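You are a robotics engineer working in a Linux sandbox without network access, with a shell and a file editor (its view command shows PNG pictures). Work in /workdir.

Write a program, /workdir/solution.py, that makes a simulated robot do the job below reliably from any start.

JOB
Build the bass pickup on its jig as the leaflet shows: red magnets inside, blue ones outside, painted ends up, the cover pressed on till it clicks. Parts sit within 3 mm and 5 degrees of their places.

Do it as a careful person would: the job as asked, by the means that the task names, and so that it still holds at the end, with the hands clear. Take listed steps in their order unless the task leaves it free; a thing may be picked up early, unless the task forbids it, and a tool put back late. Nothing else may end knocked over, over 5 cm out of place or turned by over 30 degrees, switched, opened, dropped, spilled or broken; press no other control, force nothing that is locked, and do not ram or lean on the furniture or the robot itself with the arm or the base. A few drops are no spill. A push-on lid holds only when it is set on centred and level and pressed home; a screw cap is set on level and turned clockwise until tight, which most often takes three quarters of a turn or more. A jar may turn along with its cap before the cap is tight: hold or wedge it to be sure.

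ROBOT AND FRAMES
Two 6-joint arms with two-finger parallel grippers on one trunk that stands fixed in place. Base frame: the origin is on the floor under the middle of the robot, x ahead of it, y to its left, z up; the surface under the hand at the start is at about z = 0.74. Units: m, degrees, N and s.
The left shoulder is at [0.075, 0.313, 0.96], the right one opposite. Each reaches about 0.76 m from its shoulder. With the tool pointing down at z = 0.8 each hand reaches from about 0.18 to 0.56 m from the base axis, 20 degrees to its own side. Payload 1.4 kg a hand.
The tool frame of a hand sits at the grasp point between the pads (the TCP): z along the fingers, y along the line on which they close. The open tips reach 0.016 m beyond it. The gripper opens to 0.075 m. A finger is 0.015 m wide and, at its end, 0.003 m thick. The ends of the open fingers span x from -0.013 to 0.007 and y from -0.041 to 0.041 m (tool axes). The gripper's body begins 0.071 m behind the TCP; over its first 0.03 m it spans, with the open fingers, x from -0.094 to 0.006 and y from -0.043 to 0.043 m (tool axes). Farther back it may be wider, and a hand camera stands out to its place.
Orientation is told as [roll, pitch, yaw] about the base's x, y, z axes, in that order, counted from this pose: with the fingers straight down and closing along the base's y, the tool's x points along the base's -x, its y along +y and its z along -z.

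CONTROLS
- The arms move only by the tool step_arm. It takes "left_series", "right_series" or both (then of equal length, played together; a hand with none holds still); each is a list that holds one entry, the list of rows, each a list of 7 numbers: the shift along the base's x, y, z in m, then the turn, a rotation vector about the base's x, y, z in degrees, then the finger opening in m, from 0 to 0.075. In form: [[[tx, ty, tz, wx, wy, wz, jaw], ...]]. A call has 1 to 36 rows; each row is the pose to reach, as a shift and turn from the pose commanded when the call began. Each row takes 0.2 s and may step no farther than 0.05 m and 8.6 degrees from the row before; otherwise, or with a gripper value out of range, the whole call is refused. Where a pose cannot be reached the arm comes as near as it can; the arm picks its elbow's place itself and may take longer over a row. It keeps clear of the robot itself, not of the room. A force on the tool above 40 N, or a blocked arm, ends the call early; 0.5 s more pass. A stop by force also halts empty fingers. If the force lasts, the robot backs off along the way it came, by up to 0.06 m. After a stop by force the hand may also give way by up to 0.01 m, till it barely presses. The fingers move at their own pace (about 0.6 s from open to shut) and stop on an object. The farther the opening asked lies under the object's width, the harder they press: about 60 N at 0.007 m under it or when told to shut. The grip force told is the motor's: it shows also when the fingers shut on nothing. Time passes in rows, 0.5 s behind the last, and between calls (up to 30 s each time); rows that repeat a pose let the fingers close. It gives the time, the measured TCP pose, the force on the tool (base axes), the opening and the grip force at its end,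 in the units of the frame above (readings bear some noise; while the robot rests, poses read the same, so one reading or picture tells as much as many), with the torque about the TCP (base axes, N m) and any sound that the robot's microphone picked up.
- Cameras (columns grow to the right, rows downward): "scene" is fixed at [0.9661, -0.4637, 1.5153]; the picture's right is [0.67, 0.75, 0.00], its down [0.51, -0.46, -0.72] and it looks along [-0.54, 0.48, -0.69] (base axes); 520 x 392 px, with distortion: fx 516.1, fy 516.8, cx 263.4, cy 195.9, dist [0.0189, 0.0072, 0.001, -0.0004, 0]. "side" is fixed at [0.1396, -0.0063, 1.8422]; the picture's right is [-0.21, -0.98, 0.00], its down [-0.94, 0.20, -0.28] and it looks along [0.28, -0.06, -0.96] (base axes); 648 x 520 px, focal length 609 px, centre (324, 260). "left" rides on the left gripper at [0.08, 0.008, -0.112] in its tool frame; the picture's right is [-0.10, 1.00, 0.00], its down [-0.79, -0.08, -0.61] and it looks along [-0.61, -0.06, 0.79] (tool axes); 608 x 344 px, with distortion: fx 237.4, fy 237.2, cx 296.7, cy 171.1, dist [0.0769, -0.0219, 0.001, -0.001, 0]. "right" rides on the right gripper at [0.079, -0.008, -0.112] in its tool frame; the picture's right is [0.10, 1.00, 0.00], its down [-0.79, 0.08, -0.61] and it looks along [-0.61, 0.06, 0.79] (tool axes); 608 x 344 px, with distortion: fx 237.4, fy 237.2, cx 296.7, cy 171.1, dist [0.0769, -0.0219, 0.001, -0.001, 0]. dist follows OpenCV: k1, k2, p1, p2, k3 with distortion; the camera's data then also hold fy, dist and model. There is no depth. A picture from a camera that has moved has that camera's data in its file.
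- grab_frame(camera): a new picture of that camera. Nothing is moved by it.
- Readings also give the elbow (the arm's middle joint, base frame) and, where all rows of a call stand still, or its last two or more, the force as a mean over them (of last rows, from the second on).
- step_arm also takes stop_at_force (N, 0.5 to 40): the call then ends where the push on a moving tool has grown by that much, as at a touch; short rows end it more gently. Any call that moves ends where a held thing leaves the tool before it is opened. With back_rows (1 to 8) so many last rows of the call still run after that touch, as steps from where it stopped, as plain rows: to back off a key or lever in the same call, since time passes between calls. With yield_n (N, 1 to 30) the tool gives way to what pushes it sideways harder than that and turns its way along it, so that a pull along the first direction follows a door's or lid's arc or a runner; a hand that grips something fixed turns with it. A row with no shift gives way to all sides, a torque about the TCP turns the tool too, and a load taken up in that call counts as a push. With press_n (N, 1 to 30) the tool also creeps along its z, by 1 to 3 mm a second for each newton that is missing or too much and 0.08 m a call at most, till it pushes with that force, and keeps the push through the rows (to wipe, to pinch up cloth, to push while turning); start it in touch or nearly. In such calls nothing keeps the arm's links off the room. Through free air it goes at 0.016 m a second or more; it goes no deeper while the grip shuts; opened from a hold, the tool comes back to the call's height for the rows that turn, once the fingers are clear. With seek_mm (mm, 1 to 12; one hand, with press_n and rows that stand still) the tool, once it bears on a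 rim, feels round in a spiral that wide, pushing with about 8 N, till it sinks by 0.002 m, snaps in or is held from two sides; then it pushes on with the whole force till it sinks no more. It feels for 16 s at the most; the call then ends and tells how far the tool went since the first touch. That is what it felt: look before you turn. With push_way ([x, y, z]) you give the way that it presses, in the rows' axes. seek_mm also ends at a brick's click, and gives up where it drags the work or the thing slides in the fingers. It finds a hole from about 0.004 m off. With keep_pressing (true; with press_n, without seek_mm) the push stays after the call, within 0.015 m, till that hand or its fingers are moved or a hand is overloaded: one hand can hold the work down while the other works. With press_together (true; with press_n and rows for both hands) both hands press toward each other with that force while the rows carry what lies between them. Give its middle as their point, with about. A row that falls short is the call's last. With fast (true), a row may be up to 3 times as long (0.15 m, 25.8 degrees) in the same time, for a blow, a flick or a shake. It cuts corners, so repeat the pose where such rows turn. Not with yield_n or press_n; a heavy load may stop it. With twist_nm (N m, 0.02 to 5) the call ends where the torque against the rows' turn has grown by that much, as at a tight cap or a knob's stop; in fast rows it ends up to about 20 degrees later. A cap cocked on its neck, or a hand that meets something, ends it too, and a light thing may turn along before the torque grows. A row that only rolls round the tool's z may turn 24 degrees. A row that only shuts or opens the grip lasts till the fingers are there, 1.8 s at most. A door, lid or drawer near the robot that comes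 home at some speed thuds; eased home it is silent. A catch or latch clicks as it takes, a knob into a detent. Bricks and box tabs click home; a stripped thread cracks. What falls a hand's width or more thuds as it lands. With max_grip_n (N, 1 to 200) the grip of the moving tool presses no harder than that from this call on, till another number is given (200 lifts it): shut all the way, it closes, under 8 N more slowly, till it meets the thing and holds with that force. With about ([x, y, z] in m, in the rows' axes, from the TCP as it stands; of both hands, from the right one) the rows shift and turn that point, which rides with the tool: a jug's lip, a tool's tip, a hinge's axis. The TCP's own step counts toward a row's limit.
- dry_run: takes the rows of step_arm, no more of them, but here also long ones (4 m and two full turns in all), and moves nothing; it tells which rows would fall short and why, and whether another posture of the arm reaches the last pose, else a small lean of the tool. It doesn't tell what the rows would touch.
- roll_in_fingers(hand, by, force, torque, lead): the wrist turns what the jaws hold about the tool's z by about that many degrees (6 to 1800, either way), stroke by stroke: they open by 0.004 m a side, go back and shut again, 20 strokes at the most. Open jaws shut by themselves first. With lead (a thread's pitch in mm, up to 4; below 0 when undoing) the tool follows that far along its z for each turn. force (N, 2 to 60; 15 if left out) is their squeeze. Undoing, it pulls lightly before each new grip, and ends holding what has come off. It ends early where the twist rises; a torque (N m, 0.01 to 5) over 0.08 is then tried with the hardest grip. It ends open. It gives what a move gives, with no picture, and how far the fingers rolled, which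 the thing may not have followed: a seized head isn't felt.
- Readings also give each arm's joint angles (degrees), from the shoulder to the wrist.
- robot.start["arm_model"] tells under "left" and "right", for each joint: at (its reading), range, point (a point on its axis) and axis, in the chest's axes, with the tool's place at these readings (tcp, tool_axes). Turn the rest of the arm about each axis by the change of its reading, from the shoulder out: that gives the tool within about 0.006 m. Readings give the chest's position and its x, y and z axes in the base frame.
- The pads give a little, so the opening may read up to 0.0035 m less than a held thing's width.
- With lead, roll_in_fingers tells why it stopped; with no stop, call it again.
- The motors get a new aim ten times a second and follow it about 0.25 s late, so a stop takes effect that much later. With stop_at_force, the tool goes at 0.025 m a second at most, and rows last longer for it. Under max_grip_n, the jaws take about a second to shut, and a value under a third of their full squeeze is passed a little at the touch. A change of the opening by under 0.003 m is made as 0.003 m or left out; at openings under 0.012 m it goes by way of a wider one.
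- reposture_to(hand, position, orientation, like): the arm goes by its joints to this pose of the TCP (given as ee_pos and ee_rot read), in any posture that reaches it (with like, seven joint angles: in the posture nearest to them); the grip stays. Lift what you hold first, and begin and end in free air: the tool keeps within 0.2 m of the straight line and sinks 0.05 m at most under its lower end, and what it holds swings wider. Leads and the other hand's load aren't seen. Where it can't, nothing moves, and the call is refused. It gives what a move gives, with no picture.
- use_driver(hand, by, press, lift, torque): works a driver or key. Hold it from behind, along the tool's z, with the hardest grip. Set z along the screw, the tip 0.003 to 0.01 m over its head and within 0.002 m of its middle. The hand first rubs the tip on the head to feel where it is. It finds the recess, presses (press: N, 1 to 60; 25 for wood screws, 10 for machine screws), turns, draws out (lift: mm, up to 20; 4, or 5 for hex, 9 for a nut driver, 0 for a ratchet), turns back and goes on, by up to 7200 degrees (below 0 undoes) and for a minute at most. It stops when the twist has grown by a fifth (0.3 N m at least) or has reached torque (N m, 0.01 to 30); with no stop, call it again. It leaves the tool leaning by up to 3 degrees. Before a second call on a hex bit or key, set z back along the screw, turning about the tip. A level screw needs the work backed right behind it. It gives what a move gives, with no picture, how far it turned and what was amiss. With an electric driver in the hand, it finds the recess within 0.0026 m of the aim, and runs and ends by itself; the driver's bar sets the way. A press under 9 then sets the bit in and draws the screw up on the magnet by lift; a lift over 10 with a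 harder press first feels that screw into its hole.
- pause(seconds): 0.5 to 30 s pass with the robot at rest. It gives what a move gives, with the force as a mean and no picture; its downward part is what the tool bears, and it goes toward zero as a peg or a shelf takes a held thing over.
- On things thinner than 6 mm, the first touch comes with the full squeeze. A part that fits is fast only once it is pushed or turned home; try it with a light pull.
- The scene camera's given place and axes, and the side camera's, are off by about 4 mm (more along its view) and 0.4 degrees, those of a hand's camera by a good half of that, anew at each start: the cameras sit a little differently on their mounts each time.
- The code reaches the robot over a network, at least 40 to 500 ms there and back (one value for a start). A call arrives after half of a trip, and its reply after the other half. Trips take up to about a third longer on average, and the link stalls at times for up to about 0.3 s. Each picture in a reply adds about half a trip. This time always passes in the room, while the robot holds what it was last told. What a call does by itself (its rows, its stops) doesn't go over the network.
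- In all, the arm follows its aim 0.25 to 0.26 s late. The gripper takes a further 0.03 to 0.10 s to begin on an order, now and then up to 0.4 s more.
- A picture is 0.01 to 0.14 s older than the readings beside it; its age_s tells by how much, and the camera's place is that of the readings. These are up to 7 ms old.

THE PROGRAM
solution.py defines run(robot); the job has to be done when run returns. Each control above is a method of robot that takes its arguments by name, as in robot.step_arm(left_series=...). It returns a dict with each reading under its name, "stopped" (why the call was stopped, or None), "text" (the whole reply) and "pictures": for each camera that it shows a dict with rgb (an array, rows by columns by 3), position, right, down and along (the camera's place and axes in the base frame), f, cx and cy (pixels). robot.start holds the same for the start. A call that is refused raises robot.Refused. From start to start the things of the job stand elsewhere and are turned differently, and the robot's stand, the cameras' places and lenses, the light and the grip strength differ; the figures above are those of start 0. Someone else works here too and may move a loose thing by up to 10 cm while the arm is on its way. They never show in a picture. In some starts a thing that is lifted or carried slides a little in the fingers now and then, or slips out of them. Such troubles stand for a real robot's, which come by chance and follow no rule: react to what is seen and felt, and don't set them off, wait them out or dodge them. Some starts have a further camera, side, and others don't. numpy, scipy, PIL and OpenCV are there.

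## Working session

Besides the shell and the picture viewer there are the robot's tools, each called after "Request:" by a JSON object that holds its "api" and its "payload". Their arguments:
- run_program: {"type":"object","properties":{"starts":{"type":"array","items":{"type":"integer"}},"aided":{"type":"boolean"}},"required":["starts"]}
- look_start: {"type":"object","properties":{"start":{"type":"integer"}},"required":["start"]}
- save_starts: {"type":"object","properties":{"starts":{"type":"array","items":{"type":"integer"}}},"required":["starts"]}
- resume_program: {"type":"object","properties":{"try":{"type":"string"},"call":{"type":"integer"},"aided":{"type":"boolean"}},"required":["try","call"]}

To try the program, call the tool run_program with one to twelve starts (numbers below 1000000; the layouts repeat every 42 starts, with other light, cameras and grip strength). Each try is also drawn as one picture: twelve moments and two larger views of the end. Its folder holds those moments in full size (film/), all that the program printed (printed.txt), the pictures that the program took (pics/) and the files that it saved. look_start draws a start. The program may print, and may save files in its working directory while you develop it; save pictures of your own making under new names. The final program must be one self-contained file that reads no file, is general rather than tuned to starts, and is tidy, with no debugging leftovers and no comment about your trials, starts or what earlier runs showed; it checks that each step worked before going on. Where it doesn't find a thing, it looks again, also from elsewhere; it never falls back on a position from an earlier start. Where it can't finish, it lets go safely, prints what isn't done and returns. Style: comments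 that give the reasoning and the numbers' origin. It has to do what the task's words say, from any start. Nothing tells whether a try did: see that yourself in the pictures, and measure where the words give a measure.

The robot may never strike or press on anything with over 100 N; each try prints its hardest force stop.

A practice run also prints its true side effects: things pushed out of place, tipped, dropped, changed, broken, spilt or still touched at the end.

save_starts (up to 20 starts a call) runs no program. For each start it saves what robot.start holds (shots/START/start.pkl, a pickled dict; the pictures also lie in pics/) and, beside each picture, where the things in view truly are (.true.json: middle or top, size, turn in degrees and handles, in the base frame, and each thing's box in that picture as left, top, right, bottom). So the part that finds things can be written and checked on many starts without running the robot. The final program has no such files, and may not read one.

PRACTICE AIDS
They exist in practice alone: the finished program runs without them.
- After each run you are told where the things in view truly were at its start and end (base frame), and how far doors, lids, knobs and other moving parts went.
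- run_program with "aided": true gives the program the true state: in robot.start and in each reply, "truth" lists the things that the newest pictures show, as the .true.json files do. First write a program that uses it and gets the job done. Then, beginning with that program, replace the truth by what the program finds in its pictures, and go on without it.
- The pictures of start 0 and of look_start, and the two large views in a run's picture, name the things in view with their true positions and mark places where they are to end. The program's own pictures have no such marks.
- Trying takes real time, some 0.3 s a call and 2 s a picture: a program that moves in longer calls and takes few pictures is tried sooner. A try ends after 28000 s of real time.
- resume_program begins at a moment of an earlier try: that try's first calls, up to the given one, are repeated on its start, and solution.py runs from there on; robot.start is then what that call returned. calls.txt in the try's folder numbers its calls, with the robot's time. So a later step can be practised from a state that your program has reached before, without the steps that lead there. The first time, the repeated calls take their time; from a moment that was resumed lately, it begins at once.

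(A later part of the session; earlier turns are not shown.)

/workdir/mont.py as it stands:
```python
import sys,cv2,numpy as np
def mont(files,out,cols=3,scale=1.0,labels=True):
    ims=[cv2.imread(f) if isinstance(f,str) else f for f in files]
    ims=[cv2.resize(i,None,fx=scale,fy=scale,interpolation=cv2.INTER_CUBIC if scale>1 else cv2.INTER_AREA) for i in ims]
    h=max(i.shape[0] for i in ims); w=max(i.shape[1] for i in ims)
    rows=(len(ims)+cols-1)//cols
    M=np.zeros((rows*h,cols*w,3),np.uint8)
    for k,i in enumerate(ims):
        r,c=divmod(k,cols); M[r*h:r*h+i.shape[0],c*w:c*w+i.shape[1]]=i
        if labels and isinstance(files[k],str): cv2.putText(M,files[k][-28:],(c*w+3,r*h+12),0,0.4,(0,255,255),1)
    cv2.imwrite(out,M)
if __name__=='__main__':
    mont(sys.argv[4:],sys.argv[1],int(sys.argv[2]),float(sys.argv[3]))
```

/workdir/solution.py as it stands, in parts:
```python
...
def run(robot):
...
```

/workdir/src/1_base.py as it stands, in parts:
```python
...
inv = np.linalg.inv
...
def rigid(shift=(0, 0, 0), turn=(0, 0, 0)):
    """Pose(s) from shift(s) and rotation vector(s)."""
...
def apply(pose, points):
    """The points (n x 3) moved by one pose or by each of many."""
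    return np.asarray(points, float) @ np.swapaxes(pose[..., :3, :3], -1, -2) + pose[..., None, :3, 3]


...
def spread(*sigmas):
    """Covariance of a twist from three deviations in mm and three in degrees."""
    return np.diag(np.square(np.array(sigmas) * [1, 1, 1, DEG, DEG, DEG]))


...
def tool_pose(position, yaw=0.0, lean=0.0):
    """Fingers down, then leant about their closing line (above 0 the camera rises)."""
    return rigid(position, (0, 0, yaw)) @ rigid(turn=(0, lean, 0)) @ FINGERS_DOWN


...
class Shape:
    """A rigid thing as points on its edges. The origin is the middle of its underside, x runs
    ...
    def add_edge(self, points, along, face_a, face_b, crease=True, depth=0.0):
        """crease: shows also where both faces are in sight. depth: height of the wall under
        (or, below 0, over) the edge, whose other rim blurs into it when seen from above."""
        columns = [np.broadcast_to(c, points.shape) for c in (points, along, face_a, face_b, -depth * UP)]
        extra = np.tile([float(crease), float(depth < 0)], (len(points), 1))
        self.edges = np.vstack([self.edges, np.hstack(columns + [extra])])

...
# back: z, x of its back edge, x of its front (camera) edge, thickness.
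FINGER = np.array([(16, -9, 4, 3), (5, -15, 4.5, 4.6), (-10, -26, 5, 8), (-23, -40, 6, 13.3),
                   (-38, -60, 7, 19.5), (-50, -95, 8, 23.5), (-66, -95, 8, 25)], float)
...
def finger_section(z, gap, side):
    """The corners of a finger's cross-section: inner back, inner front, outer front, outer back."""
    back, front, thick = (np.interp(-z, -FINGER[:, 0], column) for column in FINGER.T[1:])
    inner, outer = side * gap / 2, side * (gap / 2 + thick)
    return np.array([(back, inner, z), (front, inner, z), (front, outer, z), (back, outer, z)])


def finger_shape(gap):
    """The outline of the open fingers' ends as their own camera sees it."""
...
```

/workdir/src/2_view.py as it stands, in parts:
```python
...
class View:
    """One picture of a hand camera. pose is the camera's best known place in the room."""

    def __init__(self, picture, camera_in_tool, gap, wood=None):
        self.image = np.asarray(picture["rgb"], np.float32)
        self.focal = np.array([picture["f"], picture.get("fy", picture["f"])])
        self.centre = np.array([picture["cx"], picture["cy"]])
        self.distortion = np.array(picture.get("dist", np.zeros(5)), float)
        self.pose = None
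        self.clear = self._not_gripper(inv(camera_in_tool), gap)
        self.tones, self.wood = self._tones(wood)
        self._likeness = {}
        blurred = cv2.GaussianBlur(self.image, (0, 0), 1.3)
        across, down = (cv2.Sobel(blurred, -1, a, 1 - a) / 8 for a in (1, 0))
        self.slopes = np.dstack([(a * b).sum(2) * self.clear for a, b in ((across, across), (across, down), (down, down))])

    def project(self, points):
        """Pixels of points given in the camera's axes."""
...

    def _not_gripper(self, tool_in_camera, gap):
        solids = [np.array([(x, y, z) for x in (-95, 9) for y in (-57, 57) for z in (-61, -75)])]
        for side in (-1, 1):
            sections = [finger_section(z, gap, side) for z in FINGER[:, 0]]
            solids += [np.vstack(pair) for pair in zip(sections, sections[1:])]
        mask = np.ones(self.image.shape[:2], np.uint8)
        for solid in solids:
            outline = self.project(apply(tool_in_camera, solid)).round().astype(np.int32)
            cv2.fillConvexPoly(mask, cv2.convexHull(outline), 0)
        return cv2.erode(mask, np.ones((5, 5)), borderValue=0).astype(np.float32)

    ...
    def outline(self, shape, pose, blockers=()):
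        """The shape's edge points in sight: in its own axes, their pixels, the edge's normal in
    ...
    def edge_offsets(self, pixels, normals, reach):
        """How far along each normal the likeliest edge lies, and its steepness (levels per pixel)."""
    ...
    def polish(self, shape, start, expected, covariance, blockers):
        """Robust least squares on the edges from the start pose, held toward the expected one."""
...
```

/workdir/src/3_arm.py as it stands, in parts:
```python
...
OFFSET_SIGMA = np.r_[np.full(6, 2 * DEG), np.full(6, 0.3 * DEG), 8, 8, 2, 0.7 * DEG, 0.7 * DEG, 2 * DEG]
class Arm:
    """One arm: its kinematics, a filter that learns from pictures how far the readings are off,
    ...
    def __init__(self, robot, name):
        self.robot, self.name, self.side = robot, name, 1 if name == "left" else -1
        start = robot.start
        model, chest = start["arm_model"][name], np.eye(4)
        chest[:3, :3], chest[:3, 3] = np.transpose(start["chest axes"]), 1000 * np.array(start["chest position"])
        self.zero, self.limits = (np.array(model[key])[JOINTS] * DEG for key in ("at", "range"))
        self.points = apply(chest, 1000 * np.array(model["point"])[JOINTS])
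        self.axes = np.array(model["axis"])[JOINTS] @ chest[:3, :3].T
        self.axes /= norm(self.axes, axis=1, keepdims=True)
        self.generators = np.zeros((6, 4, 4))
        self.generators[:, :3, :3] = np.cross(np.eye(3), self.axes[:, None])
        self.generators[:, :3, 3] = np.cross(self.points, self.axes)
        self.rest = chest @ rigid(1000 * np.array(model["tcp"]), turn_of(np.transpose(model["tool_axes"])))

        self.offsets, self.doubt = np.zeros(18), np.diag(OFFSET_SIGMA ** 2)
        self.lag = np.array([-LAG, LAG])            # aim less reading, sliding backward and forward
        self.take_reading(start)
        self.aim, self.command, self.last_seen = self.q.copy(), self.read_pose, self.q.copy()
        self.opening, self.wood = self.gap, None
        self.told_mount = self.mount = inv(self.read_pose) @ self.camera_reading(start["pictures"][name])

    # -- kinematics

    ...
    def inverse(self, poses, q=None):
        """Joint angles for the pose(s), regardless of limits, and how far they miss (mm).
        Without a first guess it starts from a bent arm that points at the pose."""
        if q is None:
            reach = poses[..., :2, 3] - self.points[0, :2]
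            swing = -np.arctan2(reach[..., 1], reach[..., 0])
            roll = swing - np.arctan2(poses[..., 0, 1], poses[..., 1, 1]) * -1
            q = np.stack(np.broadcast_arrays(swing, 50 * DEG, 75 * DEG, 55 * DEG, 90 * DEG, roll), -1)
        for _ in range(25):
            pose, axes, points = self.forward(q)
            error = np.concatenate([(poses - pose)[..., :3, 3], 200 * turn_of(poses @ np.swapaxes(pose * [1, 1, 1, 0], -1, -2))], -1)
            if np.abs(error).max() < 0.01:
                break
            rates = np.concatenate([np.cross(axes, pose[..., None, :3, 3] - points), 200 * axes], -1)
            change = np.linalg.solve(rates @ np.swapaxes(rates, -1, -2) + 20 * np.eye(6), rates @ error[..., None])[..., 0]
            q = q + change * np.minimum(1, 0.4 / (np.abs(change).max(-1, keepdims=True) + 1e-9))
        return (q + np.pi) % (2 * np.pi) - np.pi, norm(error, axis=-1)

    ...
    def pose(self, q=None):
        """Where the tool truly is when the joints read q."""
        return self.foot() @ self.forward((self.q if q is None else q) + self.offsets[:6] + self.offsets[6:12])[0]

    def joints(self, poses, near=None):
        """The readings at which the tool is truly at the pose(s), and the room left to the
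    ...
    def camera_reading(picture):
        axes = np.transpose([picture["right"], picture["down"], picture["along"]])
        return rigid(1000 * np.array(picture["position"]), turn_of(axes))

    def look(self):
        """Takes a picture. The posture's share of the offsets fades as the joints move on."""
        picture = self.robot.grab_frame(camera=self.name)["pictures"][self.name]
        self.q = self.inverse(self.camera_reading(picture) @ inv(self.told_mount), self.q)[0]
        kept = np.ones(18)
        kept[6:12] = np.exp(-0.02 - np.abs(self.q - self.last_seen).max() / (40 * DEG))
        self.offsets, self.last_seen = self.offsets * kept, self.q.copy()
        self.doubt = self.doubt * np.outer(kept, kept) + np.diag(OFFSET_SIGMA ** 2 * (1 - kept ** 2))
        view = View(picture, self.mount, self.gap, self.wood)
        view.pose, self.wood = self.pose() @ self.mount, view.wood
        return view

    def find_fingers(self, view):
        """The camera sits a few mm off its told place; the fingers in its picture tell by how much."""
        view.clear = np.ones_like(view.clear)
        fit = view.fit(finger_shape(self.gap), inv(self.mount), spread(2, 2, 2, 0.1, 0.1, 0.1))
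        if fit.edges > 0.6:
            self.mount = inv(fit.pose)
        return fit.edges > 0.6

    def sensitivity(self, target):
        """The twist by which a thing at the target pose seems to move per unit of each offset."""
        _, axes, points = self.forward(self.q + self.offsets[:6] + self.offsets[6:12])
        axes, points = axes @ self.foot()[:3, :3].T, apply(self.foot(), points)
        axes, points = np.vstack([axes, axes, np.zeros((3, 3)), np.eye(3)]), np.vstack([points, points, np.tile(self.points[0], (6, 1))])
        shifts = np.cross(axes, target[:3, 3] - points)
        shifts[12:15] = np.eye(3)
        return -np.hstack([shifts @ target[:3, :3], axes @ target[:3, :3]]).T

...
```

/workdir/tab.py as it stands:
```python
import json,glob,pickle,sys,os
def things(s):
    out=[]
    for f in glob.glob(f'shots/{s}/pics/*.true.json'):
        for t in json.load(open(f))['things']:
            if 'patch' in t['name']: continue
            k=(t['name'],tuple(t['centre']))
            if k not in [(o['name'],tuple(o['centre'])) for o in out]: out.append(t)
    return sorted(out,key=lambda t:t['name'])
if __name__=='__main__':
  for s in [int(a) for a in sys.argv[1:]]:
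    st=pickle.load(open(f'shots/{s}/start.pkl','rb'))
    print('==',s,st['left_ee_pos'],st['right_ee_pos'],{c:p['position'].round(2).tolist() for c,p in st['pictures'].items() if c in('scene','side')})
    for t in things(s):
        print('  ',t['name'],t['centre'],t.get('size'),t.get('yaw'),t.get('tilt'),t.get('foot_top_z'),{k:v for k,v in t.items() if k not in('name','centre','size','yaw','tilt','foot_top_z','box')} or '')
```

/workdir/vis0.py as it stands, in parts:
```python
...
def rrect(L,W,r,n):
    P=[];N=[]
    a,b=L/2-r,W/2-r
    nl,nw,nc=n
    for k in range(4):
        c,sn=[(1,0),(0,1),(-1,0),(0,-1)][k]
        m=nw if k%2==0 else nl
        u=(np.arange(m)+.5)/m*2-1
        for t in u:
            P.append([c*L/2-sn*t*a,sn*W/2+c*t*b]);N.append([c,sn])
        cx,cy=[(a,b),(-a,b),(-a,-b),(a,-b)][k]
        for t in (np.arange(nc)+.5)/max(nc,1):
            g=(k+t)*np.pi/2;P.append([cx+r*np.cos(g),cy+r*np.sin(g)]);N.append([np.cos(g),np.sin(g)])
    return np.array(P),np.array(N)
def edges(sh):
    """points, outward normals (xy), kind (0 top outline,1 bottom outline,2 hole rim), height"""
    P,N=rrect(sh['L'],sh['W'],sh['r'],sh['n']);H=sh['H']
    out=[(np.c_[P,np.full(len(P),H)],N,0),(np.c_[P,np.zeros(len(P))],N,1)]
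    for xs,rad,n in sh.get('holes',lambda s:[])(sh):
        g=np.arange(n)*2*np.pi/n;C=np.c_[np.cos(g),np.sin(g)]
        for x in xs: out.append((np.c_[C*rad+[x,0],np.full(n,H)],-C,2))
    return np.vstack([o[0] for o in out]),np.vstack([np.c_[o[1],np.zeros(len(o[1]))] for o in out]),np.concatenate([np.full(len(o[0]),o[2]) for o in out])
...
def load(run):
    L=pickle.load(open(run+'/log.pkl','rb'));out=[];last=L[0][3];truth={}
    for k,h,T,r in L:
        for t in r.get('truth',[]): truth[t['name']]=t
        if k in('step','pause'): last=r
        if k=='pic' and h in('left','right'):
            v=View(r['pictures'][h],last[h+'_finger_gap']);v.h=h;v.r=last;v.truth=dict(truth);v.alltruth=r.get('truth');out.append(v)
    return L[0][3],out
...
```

View /workdir/v/a.png

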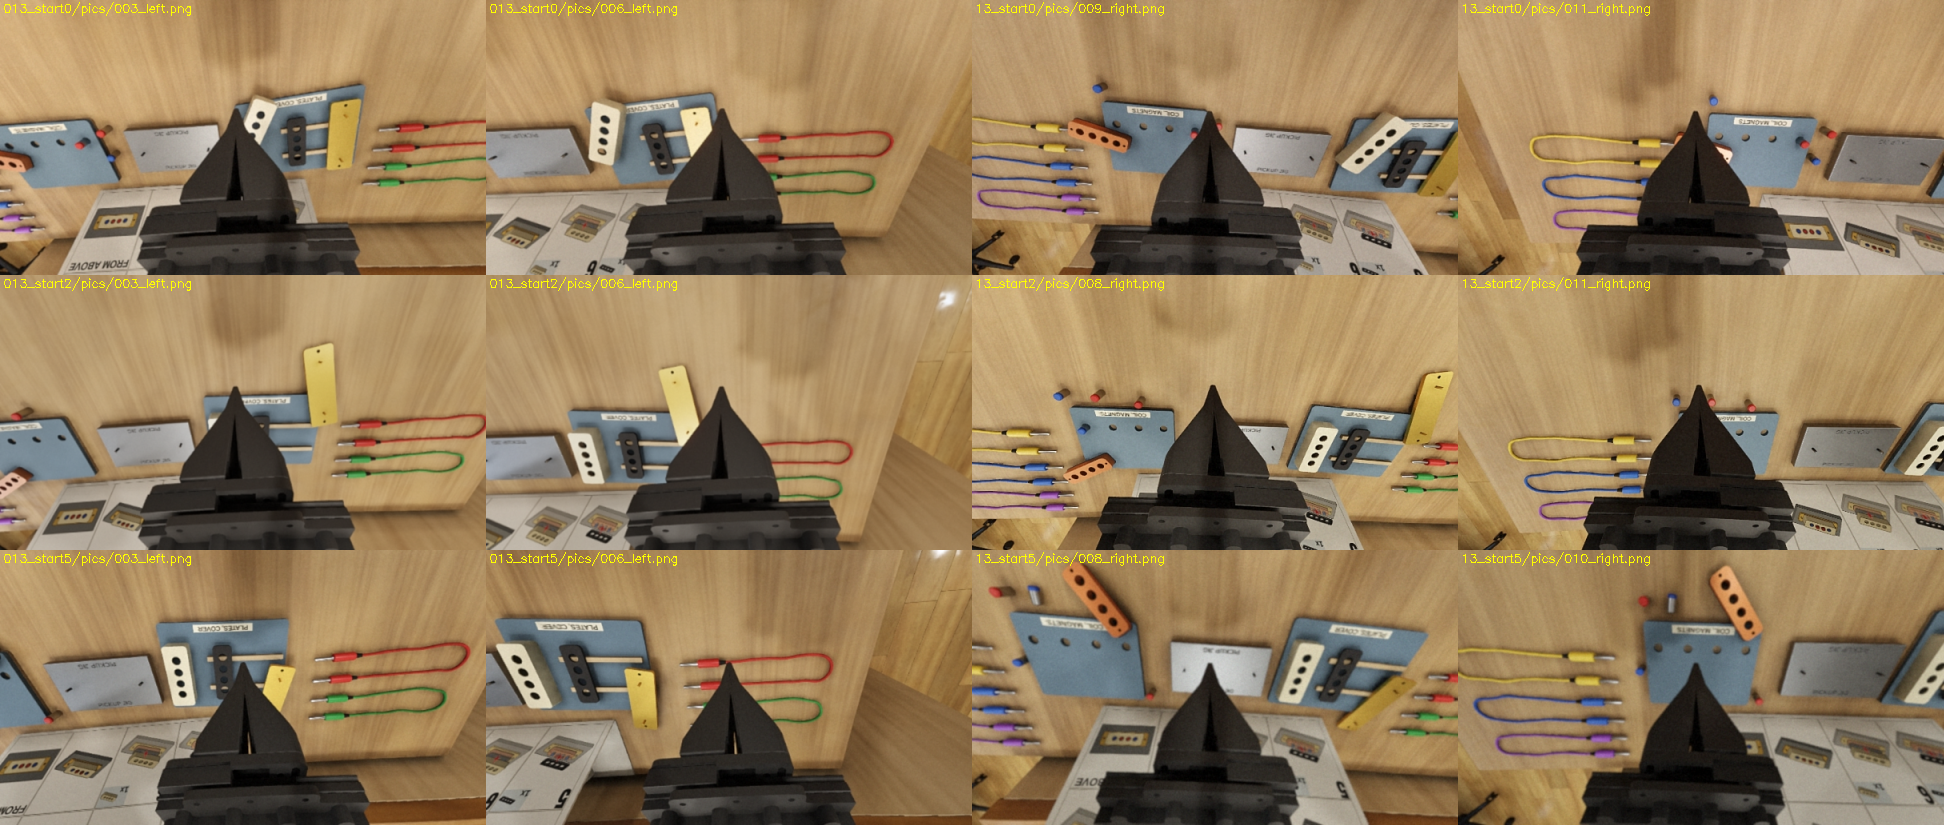

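```bash
cd /workdir; cat > dev.py <<'E'
"""development helpers: loads the src pieces into this namespace"""
import sys,pickle,glob,time,os
SRC=''.join(open(f).read() for f in sorted(glob.glob('/workdir/src/[0-9]*.py')))
open('/workdir/_all.py','w').write(SRC)
exec(compile(SRC,'/workdir/_all.py','exec'))
from mont import mont
np.set_printoptions(precision=2,suppress=True,linewidth=170)
class Fake:
    def __init__(s,start): s.start=start
def bgr(v): return np.ascontiguousarray(np.clip(v.image,0,255).astype(np.uint8)[...,::-1])
def big(v,k=3): return cv2.resize(bgr(v),None,fx=k,fy=k,interpolation=cv2.INTER_CUBIC)
def dots(im,px,k=3,c=(0,255,0),r=1):
    for p in px:
        if np.isfinite(p).all() and abs(p).max()<5000: cv2.circle(im,tuple(np.round(((p+.5)*k-.5)*16).astype(int)),int(r*16),c,-1,cv2.LINE_AA,4)
E
cat > t4.py <<'E'
from dev import *
ims=[]
for s in (1,2,3):
    r=Fake(pickle.load(open(f'shots/{s}/start.pkl','rb')));a=Arm(r,'left')
    v=View(r.start['pictures']['left'],a.mount,a.gap);v.clear=np.ones_like(v.clear);sh=finger_shape(a.gap)
    f=v.fit(sh,inv(a.mount),spread(2,2,2,.1,.1,.1))
    l,p,n,w,_=v.outline(sh,f.pose)
    im=big(v,5);dots(im,p,5)
    ims.append(im[5*120:5*260,5*140:5*460])
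mont(ims,'v/a.png',1)
E
python3 t4.py
```

```text
(no output)
```

View /workdir/v/a.png

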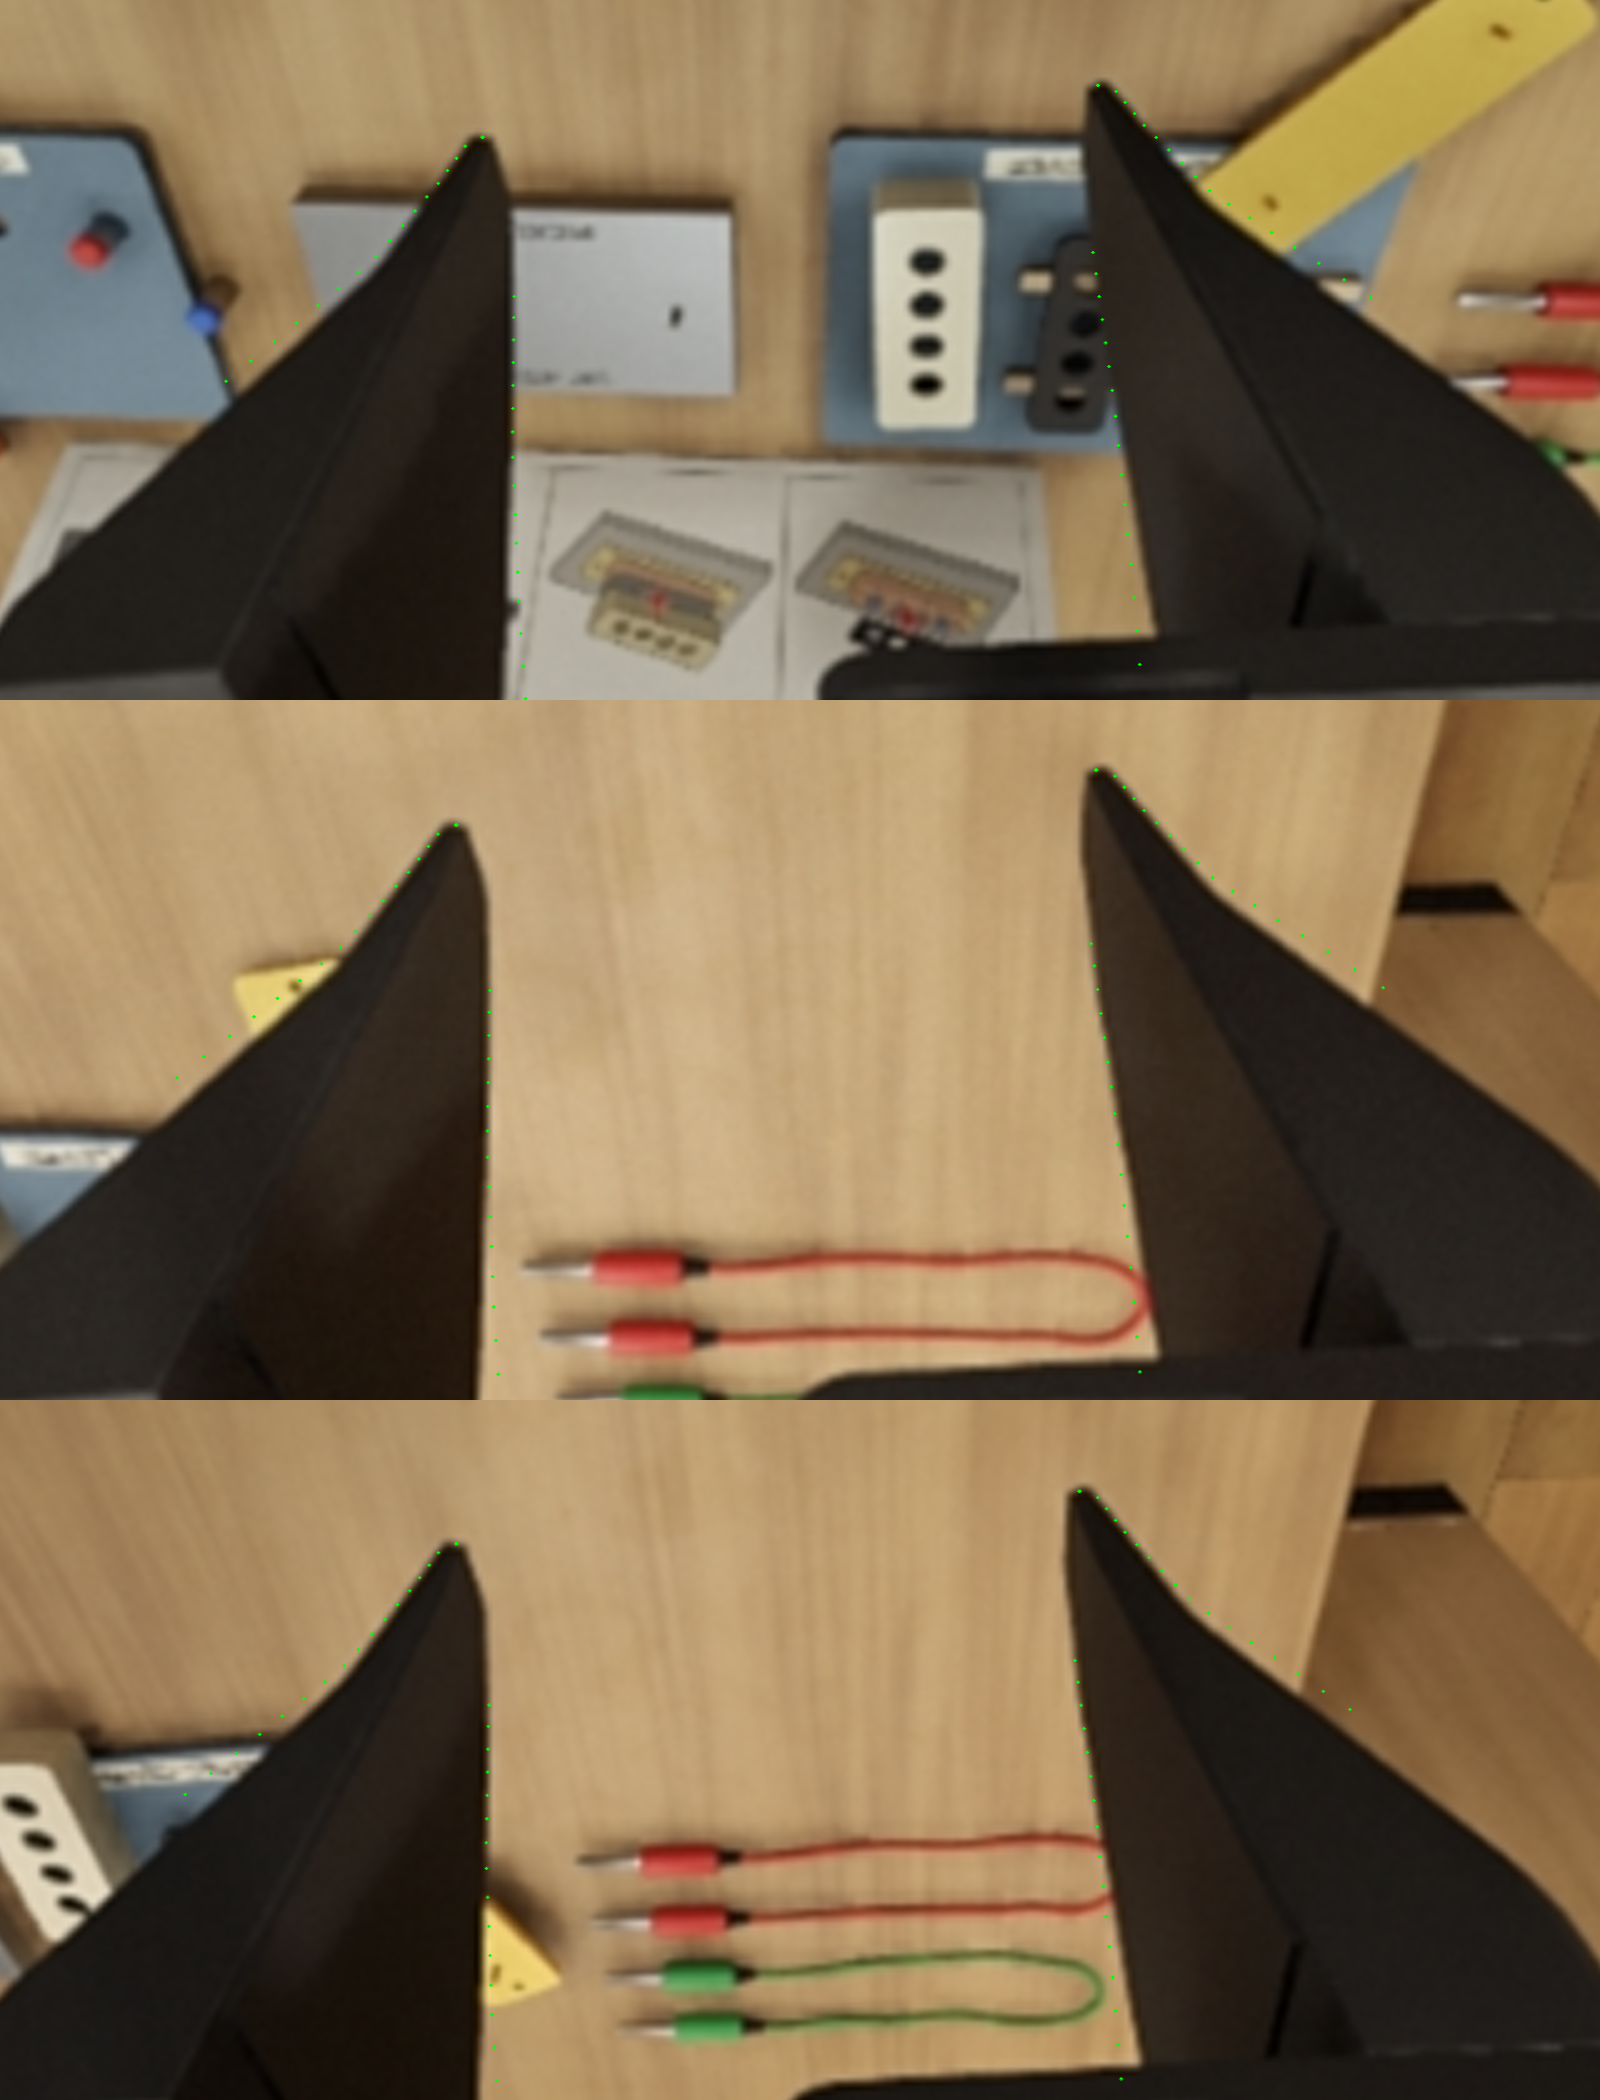

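```bash
cd /workdir; cat > t5.py <<'E'
from dev import *
import dev
V=[]
for s in range(0,42):
    r=Fake(pickle.load(open(f'shots/{s}/start.pkl','rb')))
    for h in('left','right'):
        a=Arm(r,h);v=View(r.start['pictures'][h],a.mount,a.gap);v.clear=np.ones_like(v.clear);v.tones=None
        V.append([v,a.mount,a.gap,np.zeros(3),h])
zi=np.array([15,13.5,12,10,8,6,3,0,-3,-6,-9,-12,-15,-18.]);zo=np.array([15,13,10,7,4,1,-2,-5,-8,-11,-14,-17,-20,-23,-26,-30.])
back=np.array([finger_section(z,0,1)[0,0] for z in zi]);thick=np.array([finger_section(z,0,1)[2,1] for z in zo]);front=np.array([finger_section(z,0,1)[2,0] for z in zo]);tip=[16.]
def shape(gap):
    sh=Shape((0,0,0),None);f=np.array([1.,0,0])
    for s in(-1,1):
        l=np.c_[back,zi*0+s*gap/2,zi];sh.add_edge(l,np.gradient(l,axis=0),f,-f)
        l=np.c_[front,s*(gap/2+thick),zo];sh.add_edge(l,np.gradient(l,axis=0),f,-f)
        sh.add_edge(np.tile([4,s*(gap/2+1.5),tip[0]],(3,1)),(0,1,0),f,-f)
    return sh
for it in range(6):
    F=[]
    for e in V:
        v,m,g=e[:3];sh=shape(g)
        f=v.fit(sh,inv(m),spread(2.5,2.5,2.5,.1,.1,.1)) if it in(0,3) else v.polish(sh,inv(rigid(e[3])@m),inv(m),spread(2.5,2.5,2.5,.1,.1,.1),())
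        e[3]=(inv(f.pose)-m)[:3,3];F.append(f.edges)
    D=np.array([e[3] for e in V]);print('mean',D.mean(0),'std',D.std(0),'edges',np.mean(F),np.min(F))
    R=[]
    for e in V:
        v,m,g=e[:3];sh=shape(g);P=inv(rigid(e[3]-D.mean(0)*(it<4))@m)
        l=sh.edges[:,:3];al=sh.edges[:,3:6];p=v.project(apply(P,l));run=v.project(apply(P,l+.1*al))-p;n=run[:,::-1]*(1,-1)/norm(run,axis=1,keepdims=True)
        o,st=v.edge_offsets(p,n,5 if it<2 else 2)
        d=np.zeros_like(l);k=len(zi)+len(zo)+3
        for i,s in enumerate((-1,1)):
            d[i*k:i*k+len(zi)]=(1,0,0);d[i*k+len(zi):i*k+k-3]=(0,s,0);d[i*k+k-3:i*k+k]=(0,0,1)
        rate=((v.project(apply(P,l+.1*d))-p)*n).sum(1)*10
        R.append((o/rate).reshape(2,k))
    R=np.vstack(R);M=np.median(R,0)
    back+=M[:len(zi)].clip(-3,3);thick+=M[len(zi):-3];tip[0]+=M[-1]
    print(back,thick,tip,'\nmad',1.48*np.median(abs(R-M),0))
print(zi,zo,front);print(D[::2].mean(0),D[1::2].mean(0))
E
python3 t5.py | tail -12
```

```text
mad [1.37 1.38 1.46 1.6  1.57 1.68 1.75 1.58 1.54 1.61 1.71 1.48 1.62 1.46 0.37 0.37 0.35 0.32 0.33 0.31 0.29 0.27 0.27 0.26 0.29 0.26 0.26 0.27 0.29 0.27 0.52 0.52 0.52]
mean [-0.19  0.09  0.31] std [1.6  1.49 2.25] edges 0.9448051948051948 0.4696969696969697
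[ -3.28  -5.36  -6.74  -8.68 -10.42 -12.28 -14.93 -17.27 -19.31 -21.26 -23.17 -25.   -26.98 -28.84] [ 4.6   4.85  5.27  5.7   6.12  6.57  7.02  7.47  7.93  8.57  9.5  10.48 11.46 12.45 13.47 14.81] [np.float64(18.370672041198734)] 
mad [1.36 1.11 1.05 1.05 0.95 1.09 1.17 1.16 1.15 1.2  1.25 1.46 1.64 1.78 0.32 0.31 0.28 0.27 0.25 0.24 0.23 0.21 0.2  0.21 0.21 0.17 0.17 0.17 0.17 0.19 0.55 0.55 0.55]
mean [ 0.14  0.1  -0.15] std [1.71 1.51 2.16] edges 0.95995670995671 0.4696969696969697
[ -2.65  -5.4   -6.77  -8.61 -10.52 -12.39 -15.03 -17.37 -19.34 -21.17 -23.21 -24.95 -26.82 -28.78] [ 4.58  4.86  5.27  5.71  6.13  6.58  7.03  7.47  7.94  8.57  9.51 10.48 11.48 12.47 13.49 14.84] [np.float64(18.406649876869544)] 
mad [1.14 0.79 0.78 0.77 0.79 0.82 0.84 0.84 0.93 1.11 1.24 1.5  1.66 1.81 0.25 0.26 0.24 0.22 0.19 0.17 0.17 0.13 0.14 0.14 0.14 0.11 0.11 0.11 0.13 0.14 0.54 0.54 0.54]
mean [ 0.17  0.09 -0.17] std [1.75 1.51 2.18] edges 0.963924963924964 0.48484848484848486
[ -2.12  -5.45  -6.78  -8.66 -10.56 -12.41 -15.04 -17.39 -19.36 -21.15 -23.21 -25.07 -26.97 -28.78] [ 4.57  4.87  5.28  5.71  6.13  6.58  7.04  7.47  7.94  8.59  9.52 10.49 11.5  12.49 13.51 14.85] [np.float64(18.418856801214112)] 
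mad [1.3  0.85 0.76 0.73 0.78 0.79 0.82 0.81 0.91 1.13 1.26 1.41 1.55 1.87 0.26 0.26 0.24 0.22 0.18 0.17 0.16 0.12 0.13 0.14 0.14 0.11 0.11 0.11 0.13 0.14 0.54 0.54 0.54]
[ 15.   13.5  12.   10.    8.    6.    3.    0.   -3.   -6.   -9.  -12.  -15.  -18. ] [ 15.  13.  10.   7.   4.   1.  -2.  -5.  -8. -11. -14. -17. -20. -23. -26. -30.] [4.05 4.14 4.27 4.41 4.53 4.63 4.73 4.83 4.93 5.08 5.31 5.54 5.77 6.   6.2  6.47]
[-0.02  0.11  0.01] [ 0.36  0.07 -0.34]
```

```bash
cd /workdir; python3 - <<'E'
s=open('t5.py').read()
s=s.replace("front=np.array([finger_section(z,0,1)[2,0] for z in zo]);tip=[16.]","front=zo*0+6;tip=[5.4];thick=np.interp(-zo,[-16,10,30],[3.6,8.1,14.6]);back=np.interp(-zi,[-15,-13.5,-6,0,18],[-2,-5.4,-12.4,-17.4,-28.8])")
s=s.replace("np.tile([4,s*(gap/2+1.5),tip[0]],(3,1))","np.array([[tip[0],s*(gap/2+u),16] for u in(1.2,1.6,2)])").replace("d[i*k+k-3:i*k+k]=(0,0,1)","d[i*k+k-3:i*k+k]=(1,0,0)").replace("range(6)","range(4)").replace("*(it<4)","")
open('t5.py','w').write(s)
E
python3 t5.py | tail -5
```

```text
mean [-0.03  0.23  0.53] std [1.79 1.6  2.15] edges 0.9384920634920636 0.3484848484848485
[ -3.2   -5.38  -6.67  -8.7  -10.26 -11.87 -14.92 -17.29 -19.33 -21.19 -23.16 -25.06 -26.88 -28.68] [ 2.95  3.4   4.    4.45  5.01  5.52  6.11  6.55  7.14  7.77  8.96 10.2  11.44 12.71 13.93 15.64] [np.float64(5.868499839492107)] 
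mad [2.64 2.51 2.05 2.12 2.01 2.19 2.11 1.96 1.93 1.96 1.88 1.92 1.83 2.09 0.4  0.46 0.43 0.4  0.39 0.4  0.4  0.38 0.39 0.39 0.38 0.37 0.37 0.35 0.35 0.34 0.28 0.27 0.26]
[ 15.   13.5  12.   10.    8.    6.    3.    0.   -3.   -6.   -9.  -12.  -15.  -18. ] [ 15.  13.  10.   7.   4.   1.  -2.  -5.  -8. -11. -14. -17. -20. -23. -26. -30.] [6. 6. 6. 6. 6. 6. 6. 6. 6. 6. 6. 6. 6. 6. 6. 6.]
[-0.21  0.25  0.8 ] [0.16 0.2  0.27]
```

```bash
cd /workdir; python3 - <<'E'
s=open('src/1_base.py').read()
a=s.index('FINGER = np.array'); 
s=s[:a]+'''FINGER = np.array([(16, -9, 6, 2.9), (5, -14, 6, 4.9), (-11.3, -26, 6, 7.85), (-23, -39, 6, 12.7),
                   (-38, -60, 6, 19), (-50, -95, 7, 23.5), (-66, -95, 7, 25)], float)
FINGERTIP = np.array([-1.5, 0.0, 16.0])     # middle of the line on which the fingers end


def finger_section(z, gap, side):
    """The corners of a finger's cross-section: inner back, inner front, outer front, outer back."""
    back, front, thick = (np.interp(-z, -FINGER[:, 0], column) for column in FINGER.T[1:])
    inner, outer = side * gap / 2, side * (gap / 2 + thick)
    return np.array([(back, inner, z), (front, inner, z), (front, outer, z), (back, outer, z)])


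def finger_shape(gap):
    """The outline of the open fingers' ends as their own camera sees it. The inner line is that
    of a rounded edge, so it has its own measured points."""
    shape = Shape((0, 0, 0), None)
    facing = np.array([1.0, 0, 0])
    for side in (-1, 1):
        inner = [(np.interp(z, (-18, 0, 3, 12), (-28.7, -17.3, -14.9, -6.7)), side * gap / 2, z) for z in range(10, -13, -2)]
        outer = [finger_section(z, gap, side)[2] for z in range(13, -30, -3)]
        end = [(5.9, side * (gap / 2 + y), 16) for y in np.linspace(1.2, 2, 5)]
        for line in map(np.array, (inner, outer, end)):
            shape.add_edge(line, np.gradient(line, axis=0), facing, -facing)
    return shape
'''
open('src/1_base.py','w').write(s)
s=open('src/3_arm.py').read()
s=s.replace("roll = swing - np.arctan2(poses[..., 0, 1], poses[..., 1, 1]) * -1","roll = swing + np.arctan2(poses[..., 0, 1], poses[..., 1, 1])")
open('src/3_arm.py','w').write(s)
E
cat > t3.py <<'E'
from dev import *
for h in('left','right'):
  M=[]
  for s in range(42):
    r=Fake(pickle.load(open(f'shots/{s}/start.pkl','rb')));a=Arm(r,h)
    v=View(r.start['pictures'][h],a.mount,a.gap);v.clear=np.ones_like(v.clear);sh=finger_shape(a.gap)
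    f=v.fit(sh,inv(a.mount),spread(2.5,2.5,2.5,.1,.1,.1));d=(inv(f.pose)-a.mount)[:3,3];M.append(np.r_[d,f.edges])
  M=np.array(M);print(h,M.mean(0),M.std(0),np.sort(M[:,3])[:10])
print(np.sqrt(np.diag(inv(f.information[:3,:3]))))
q=a.joints(tool_pose([450,-100,800],np.radians(60),-.3));print(np.degrees(q[0]),q[1])
from tab import things
import collections
print(collections.Counter((t['name'],t['tilt']) for s in range(42) for t in things(s) if 'magnet' in t['name']))
E
python3 t3.py
```

```text
left [-0.25  0.3   0.36  0.92] [1.86 1.51 2.1  0.15] [0.52 0.53 0.55 0.55 0.64 0.66 0.7  0.94 0.95 0.95]
right [ 0.34  0.01 -0.24  0.94] [1.52 1.62 2.38 0.16] [0.34 0.48 0.5  0.55 0.92 0.97 0.97 0.98 0.98 0.98]
[0.08 0.04 0.17]
[ 26.68  40.35  91.28  33.88  80.65 -32.16] 32.63873738206052
Counter({('tall magnet', 0): 84, ('short magnet', 0): 80, ('magnet board', 0): 20, ('short magnet', 90): 4})
```

```bash
cd /workdir; cat > t4.py <<'E'
from dev import *
ims=[]
for s in range(42):
  for h in('left','right'):
    r=Fake(pickle.load(open(f'shots/{s}/start.pkl','rb')));a=Arm(r,h)
    v=View(r.start['pictures'][h],a.mount,a.gap);v.clear=np.ones_like(v.clear);sh=finger_shape(a.gap)
    f=v.fit(sh,inv(a.mount),spread(2.5,2.5,2.5,.1,.1,.1))
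    if f.edges>.85: continue
    print(s,h,(inv(f.pose)-a.mount)[:3,3],f.edges)
    l,p,n,w,_=v.outline(sh,f.pose)
    im=big(v,2);dots(im,p,2)
    ims.append(im[2*110:2*260,2*140:2*460])
mont(ims,'v/a.png',3)
E
python3 t4.py
```

```text
3 left [0.98 3.27 2.45] 0.65625
4 right [-2.23  0.31  7.17] 0.484375
12 left [-5.98  2.1  -2.25] 0.546875
16 left [ 1.48  0.87 -0.61] 0.640625
16 right [ 1.03 -1.45  0.7 ] 0.5
17 right [ 0.07  0.03 -0.72] 0.34375
29 left [0.79 0.1  1.76] 0.515625
29 right [ 2.16 -0.07 -4.08] 0.546875
37 left [-0.22  2.64  2.84] 0.53125
38 left [ 0.01 -0.17  1.77] 0.546875
40 left [-1.02  3.81  4.76] 0.703125
```

View /workdir/v/a.png

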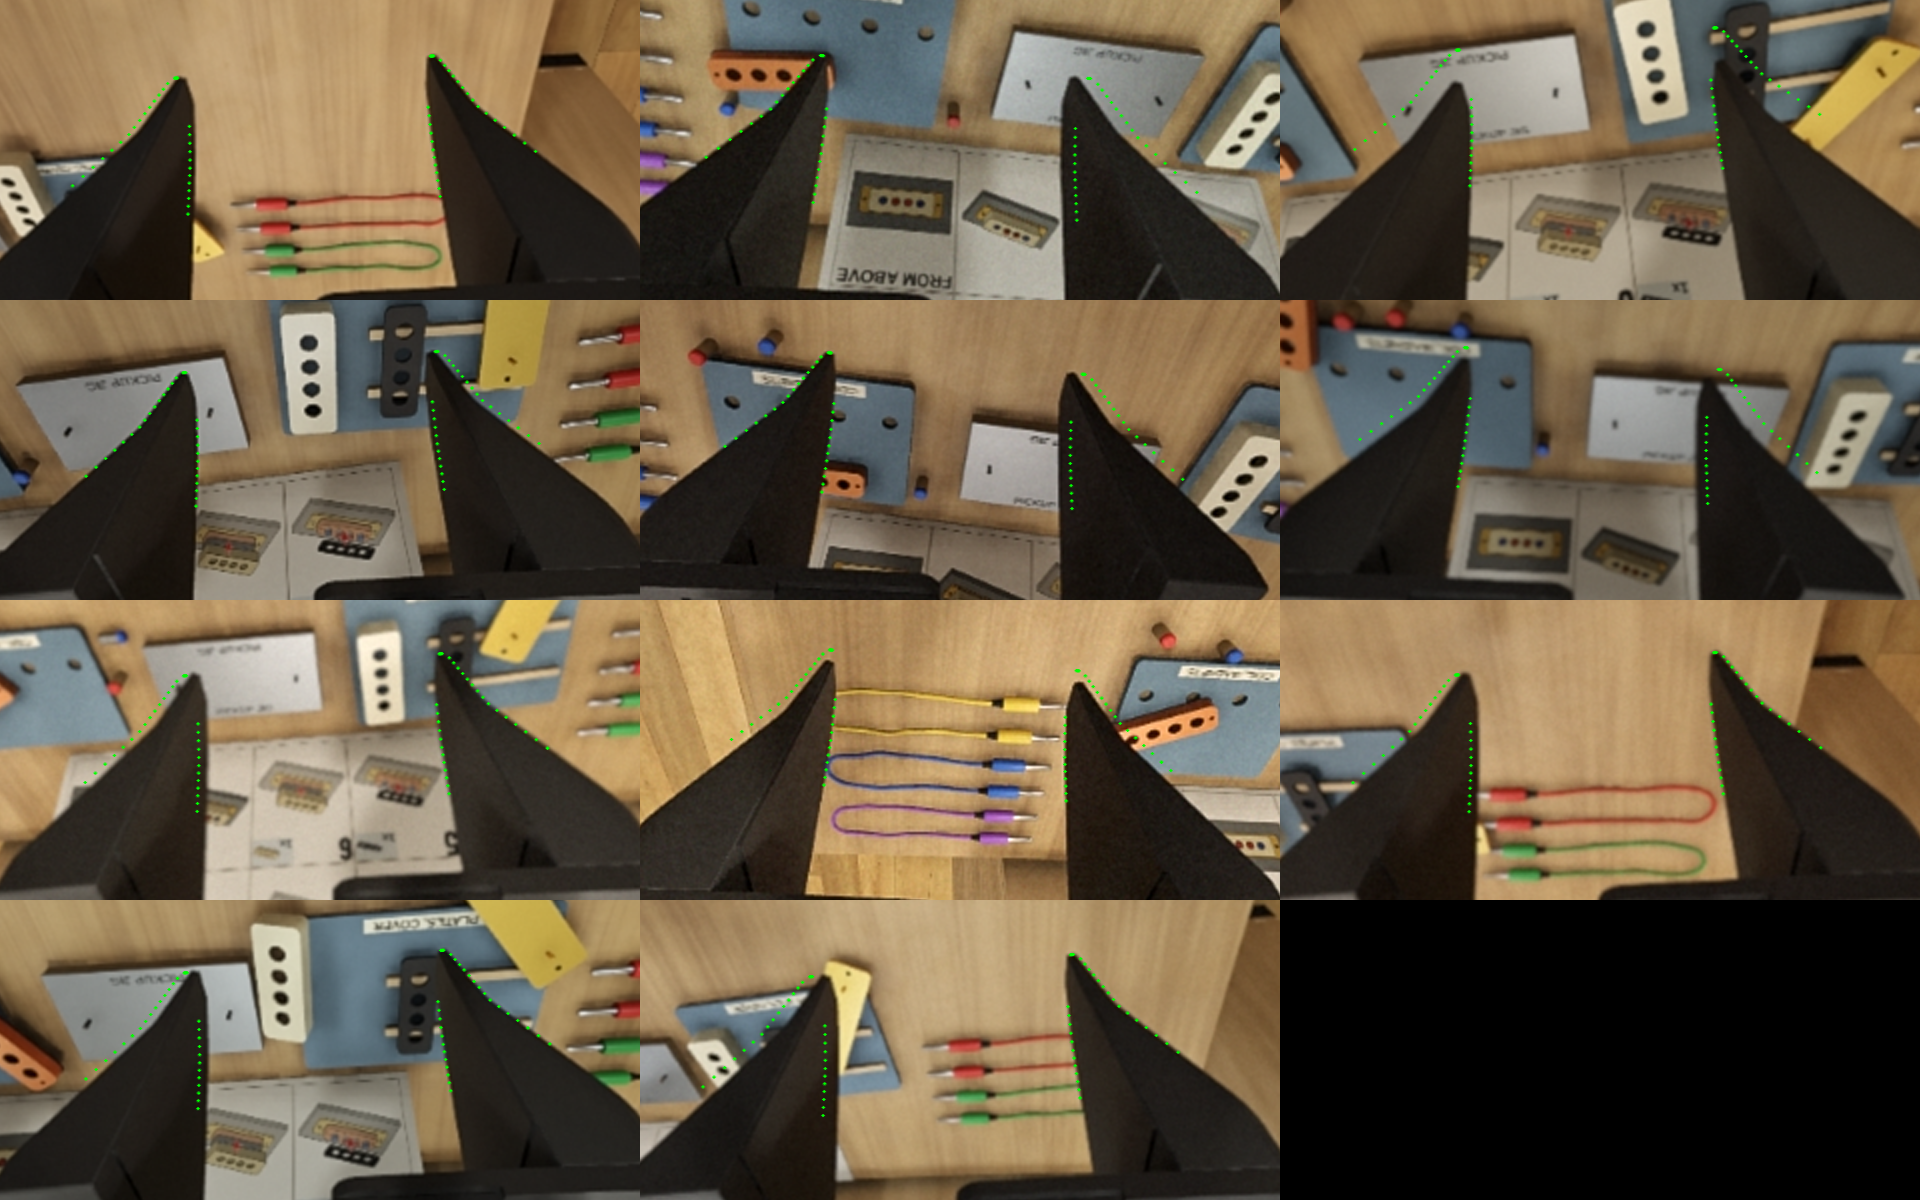

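```bash
cd /workdir; python3 - <<'E'
s=open('src/2_view.py').read()
s=s.replace('''    """One picture of a hand camera. pose is the camera's best known place in the room."""

    def __init__(self, picture, camera_in_tool, gap, wood=None):''','''    """One picture of a hand camera. pose is the camera's best known place in the room. With
    gripper (the camera's pose on the tool, the opening) the hand's own parts are left out."""

    def __init__(self, picture, gripper=None, wood=None):''')
s=s.replace("self.clear = self._not_gripper(inv(camera_in_tool), gap)","self.clear = self._not_gripper(*gripper) if gripper else np.ones(self.image.shape[:2], np.float32)")
s=s.replace('''    def _not_gripper(self, tool_in_camera, gap):''','''    def _not_gripper(self, mount, gap):''').replace("self.project(apply(tool_in_camera, solid))","self.project(apply(inv(mount), solid))")
open('src/2_view.py','w').write(s)
s=open('src/3_arm.py').read()
a=s.index("    def look(self):");b=s.index("    def sensitivity")
s=s[:a]+'''    def look(self):
        """Takes a picture. The posture's share of the offsets fades as the joints move on."""
        picture = self.robot.grab_frame(camera=self.name)["pictures"][self.name]
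        self.q = self.inverse(self.camera_reading(picture) @ inv(self.told_mount), self.q)[0]
        kept = np.ones(18)
        kept[6:12] = np.exp(-0.02 - np.abs(self.q - self.last_seen).max() / (40 * DEG))
        self.offsets, self.last_seen = self.offsets * kept, self.q.copy()
        self.doubt = self.doubt * np.outer(kept, kept) + np.diag(OFFSET_SIGMA ** 2 * (1 - kept ** 2))
        self.find_fingers(picture)
        view = View(picture, (self.mount, self.gap), self.wood)
        view.pose, self.wood = self.pose() @ self.mount, view.wood
        return view

    def find_fingers(self, picture):
        """The camera sits a few mm off its told place; its picture of the wide open fingers
        tells by how much."""
        if self.mount is self.told_mount and self.gap > 70:
            fit = View(picture).fit(finger_shape(self.gap), inv(self.mount), spread(2.5, 2.5, 2.5, 0.1, 0.1, 0.1))
            if fit.edges > 0.85:
                self.mount = inv(fit.pose)

'''+s[b:]
s=s.replace('''self.camera_reading(start["pictures"][name])
''','''self.camera_reading(start["pictures"][name])
        self.find_fingers(start["pictures"][name])
''')
open('src/3_arm.py','w').write(s)
E
cat > t3.py <<'E'
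from dev import *
for h in('left','right'):
  M=[]
  for s in range(42):
    r=Fake(pickle.load(open(f'shots/{s}/start.pkl','rb')));a=Arm(r,h)
    M.append((a.mount-a.told_mount)[:3,3])
  M=np.array(M);print(h,M.mean(0),M.std(0),(M[:,0]==0).sum(),abs(M).max(0))
E
python3 t3.py
```

```text
left [ 0.3   0.2  -0.15] [1.99 1.44 2.34] 0 [4.24 4.43 5.86]
right [ 0.75  0.11 -0.63] [1.95 1.64 2.3 ] 0 [6.25 3.87 6.6 ]
```

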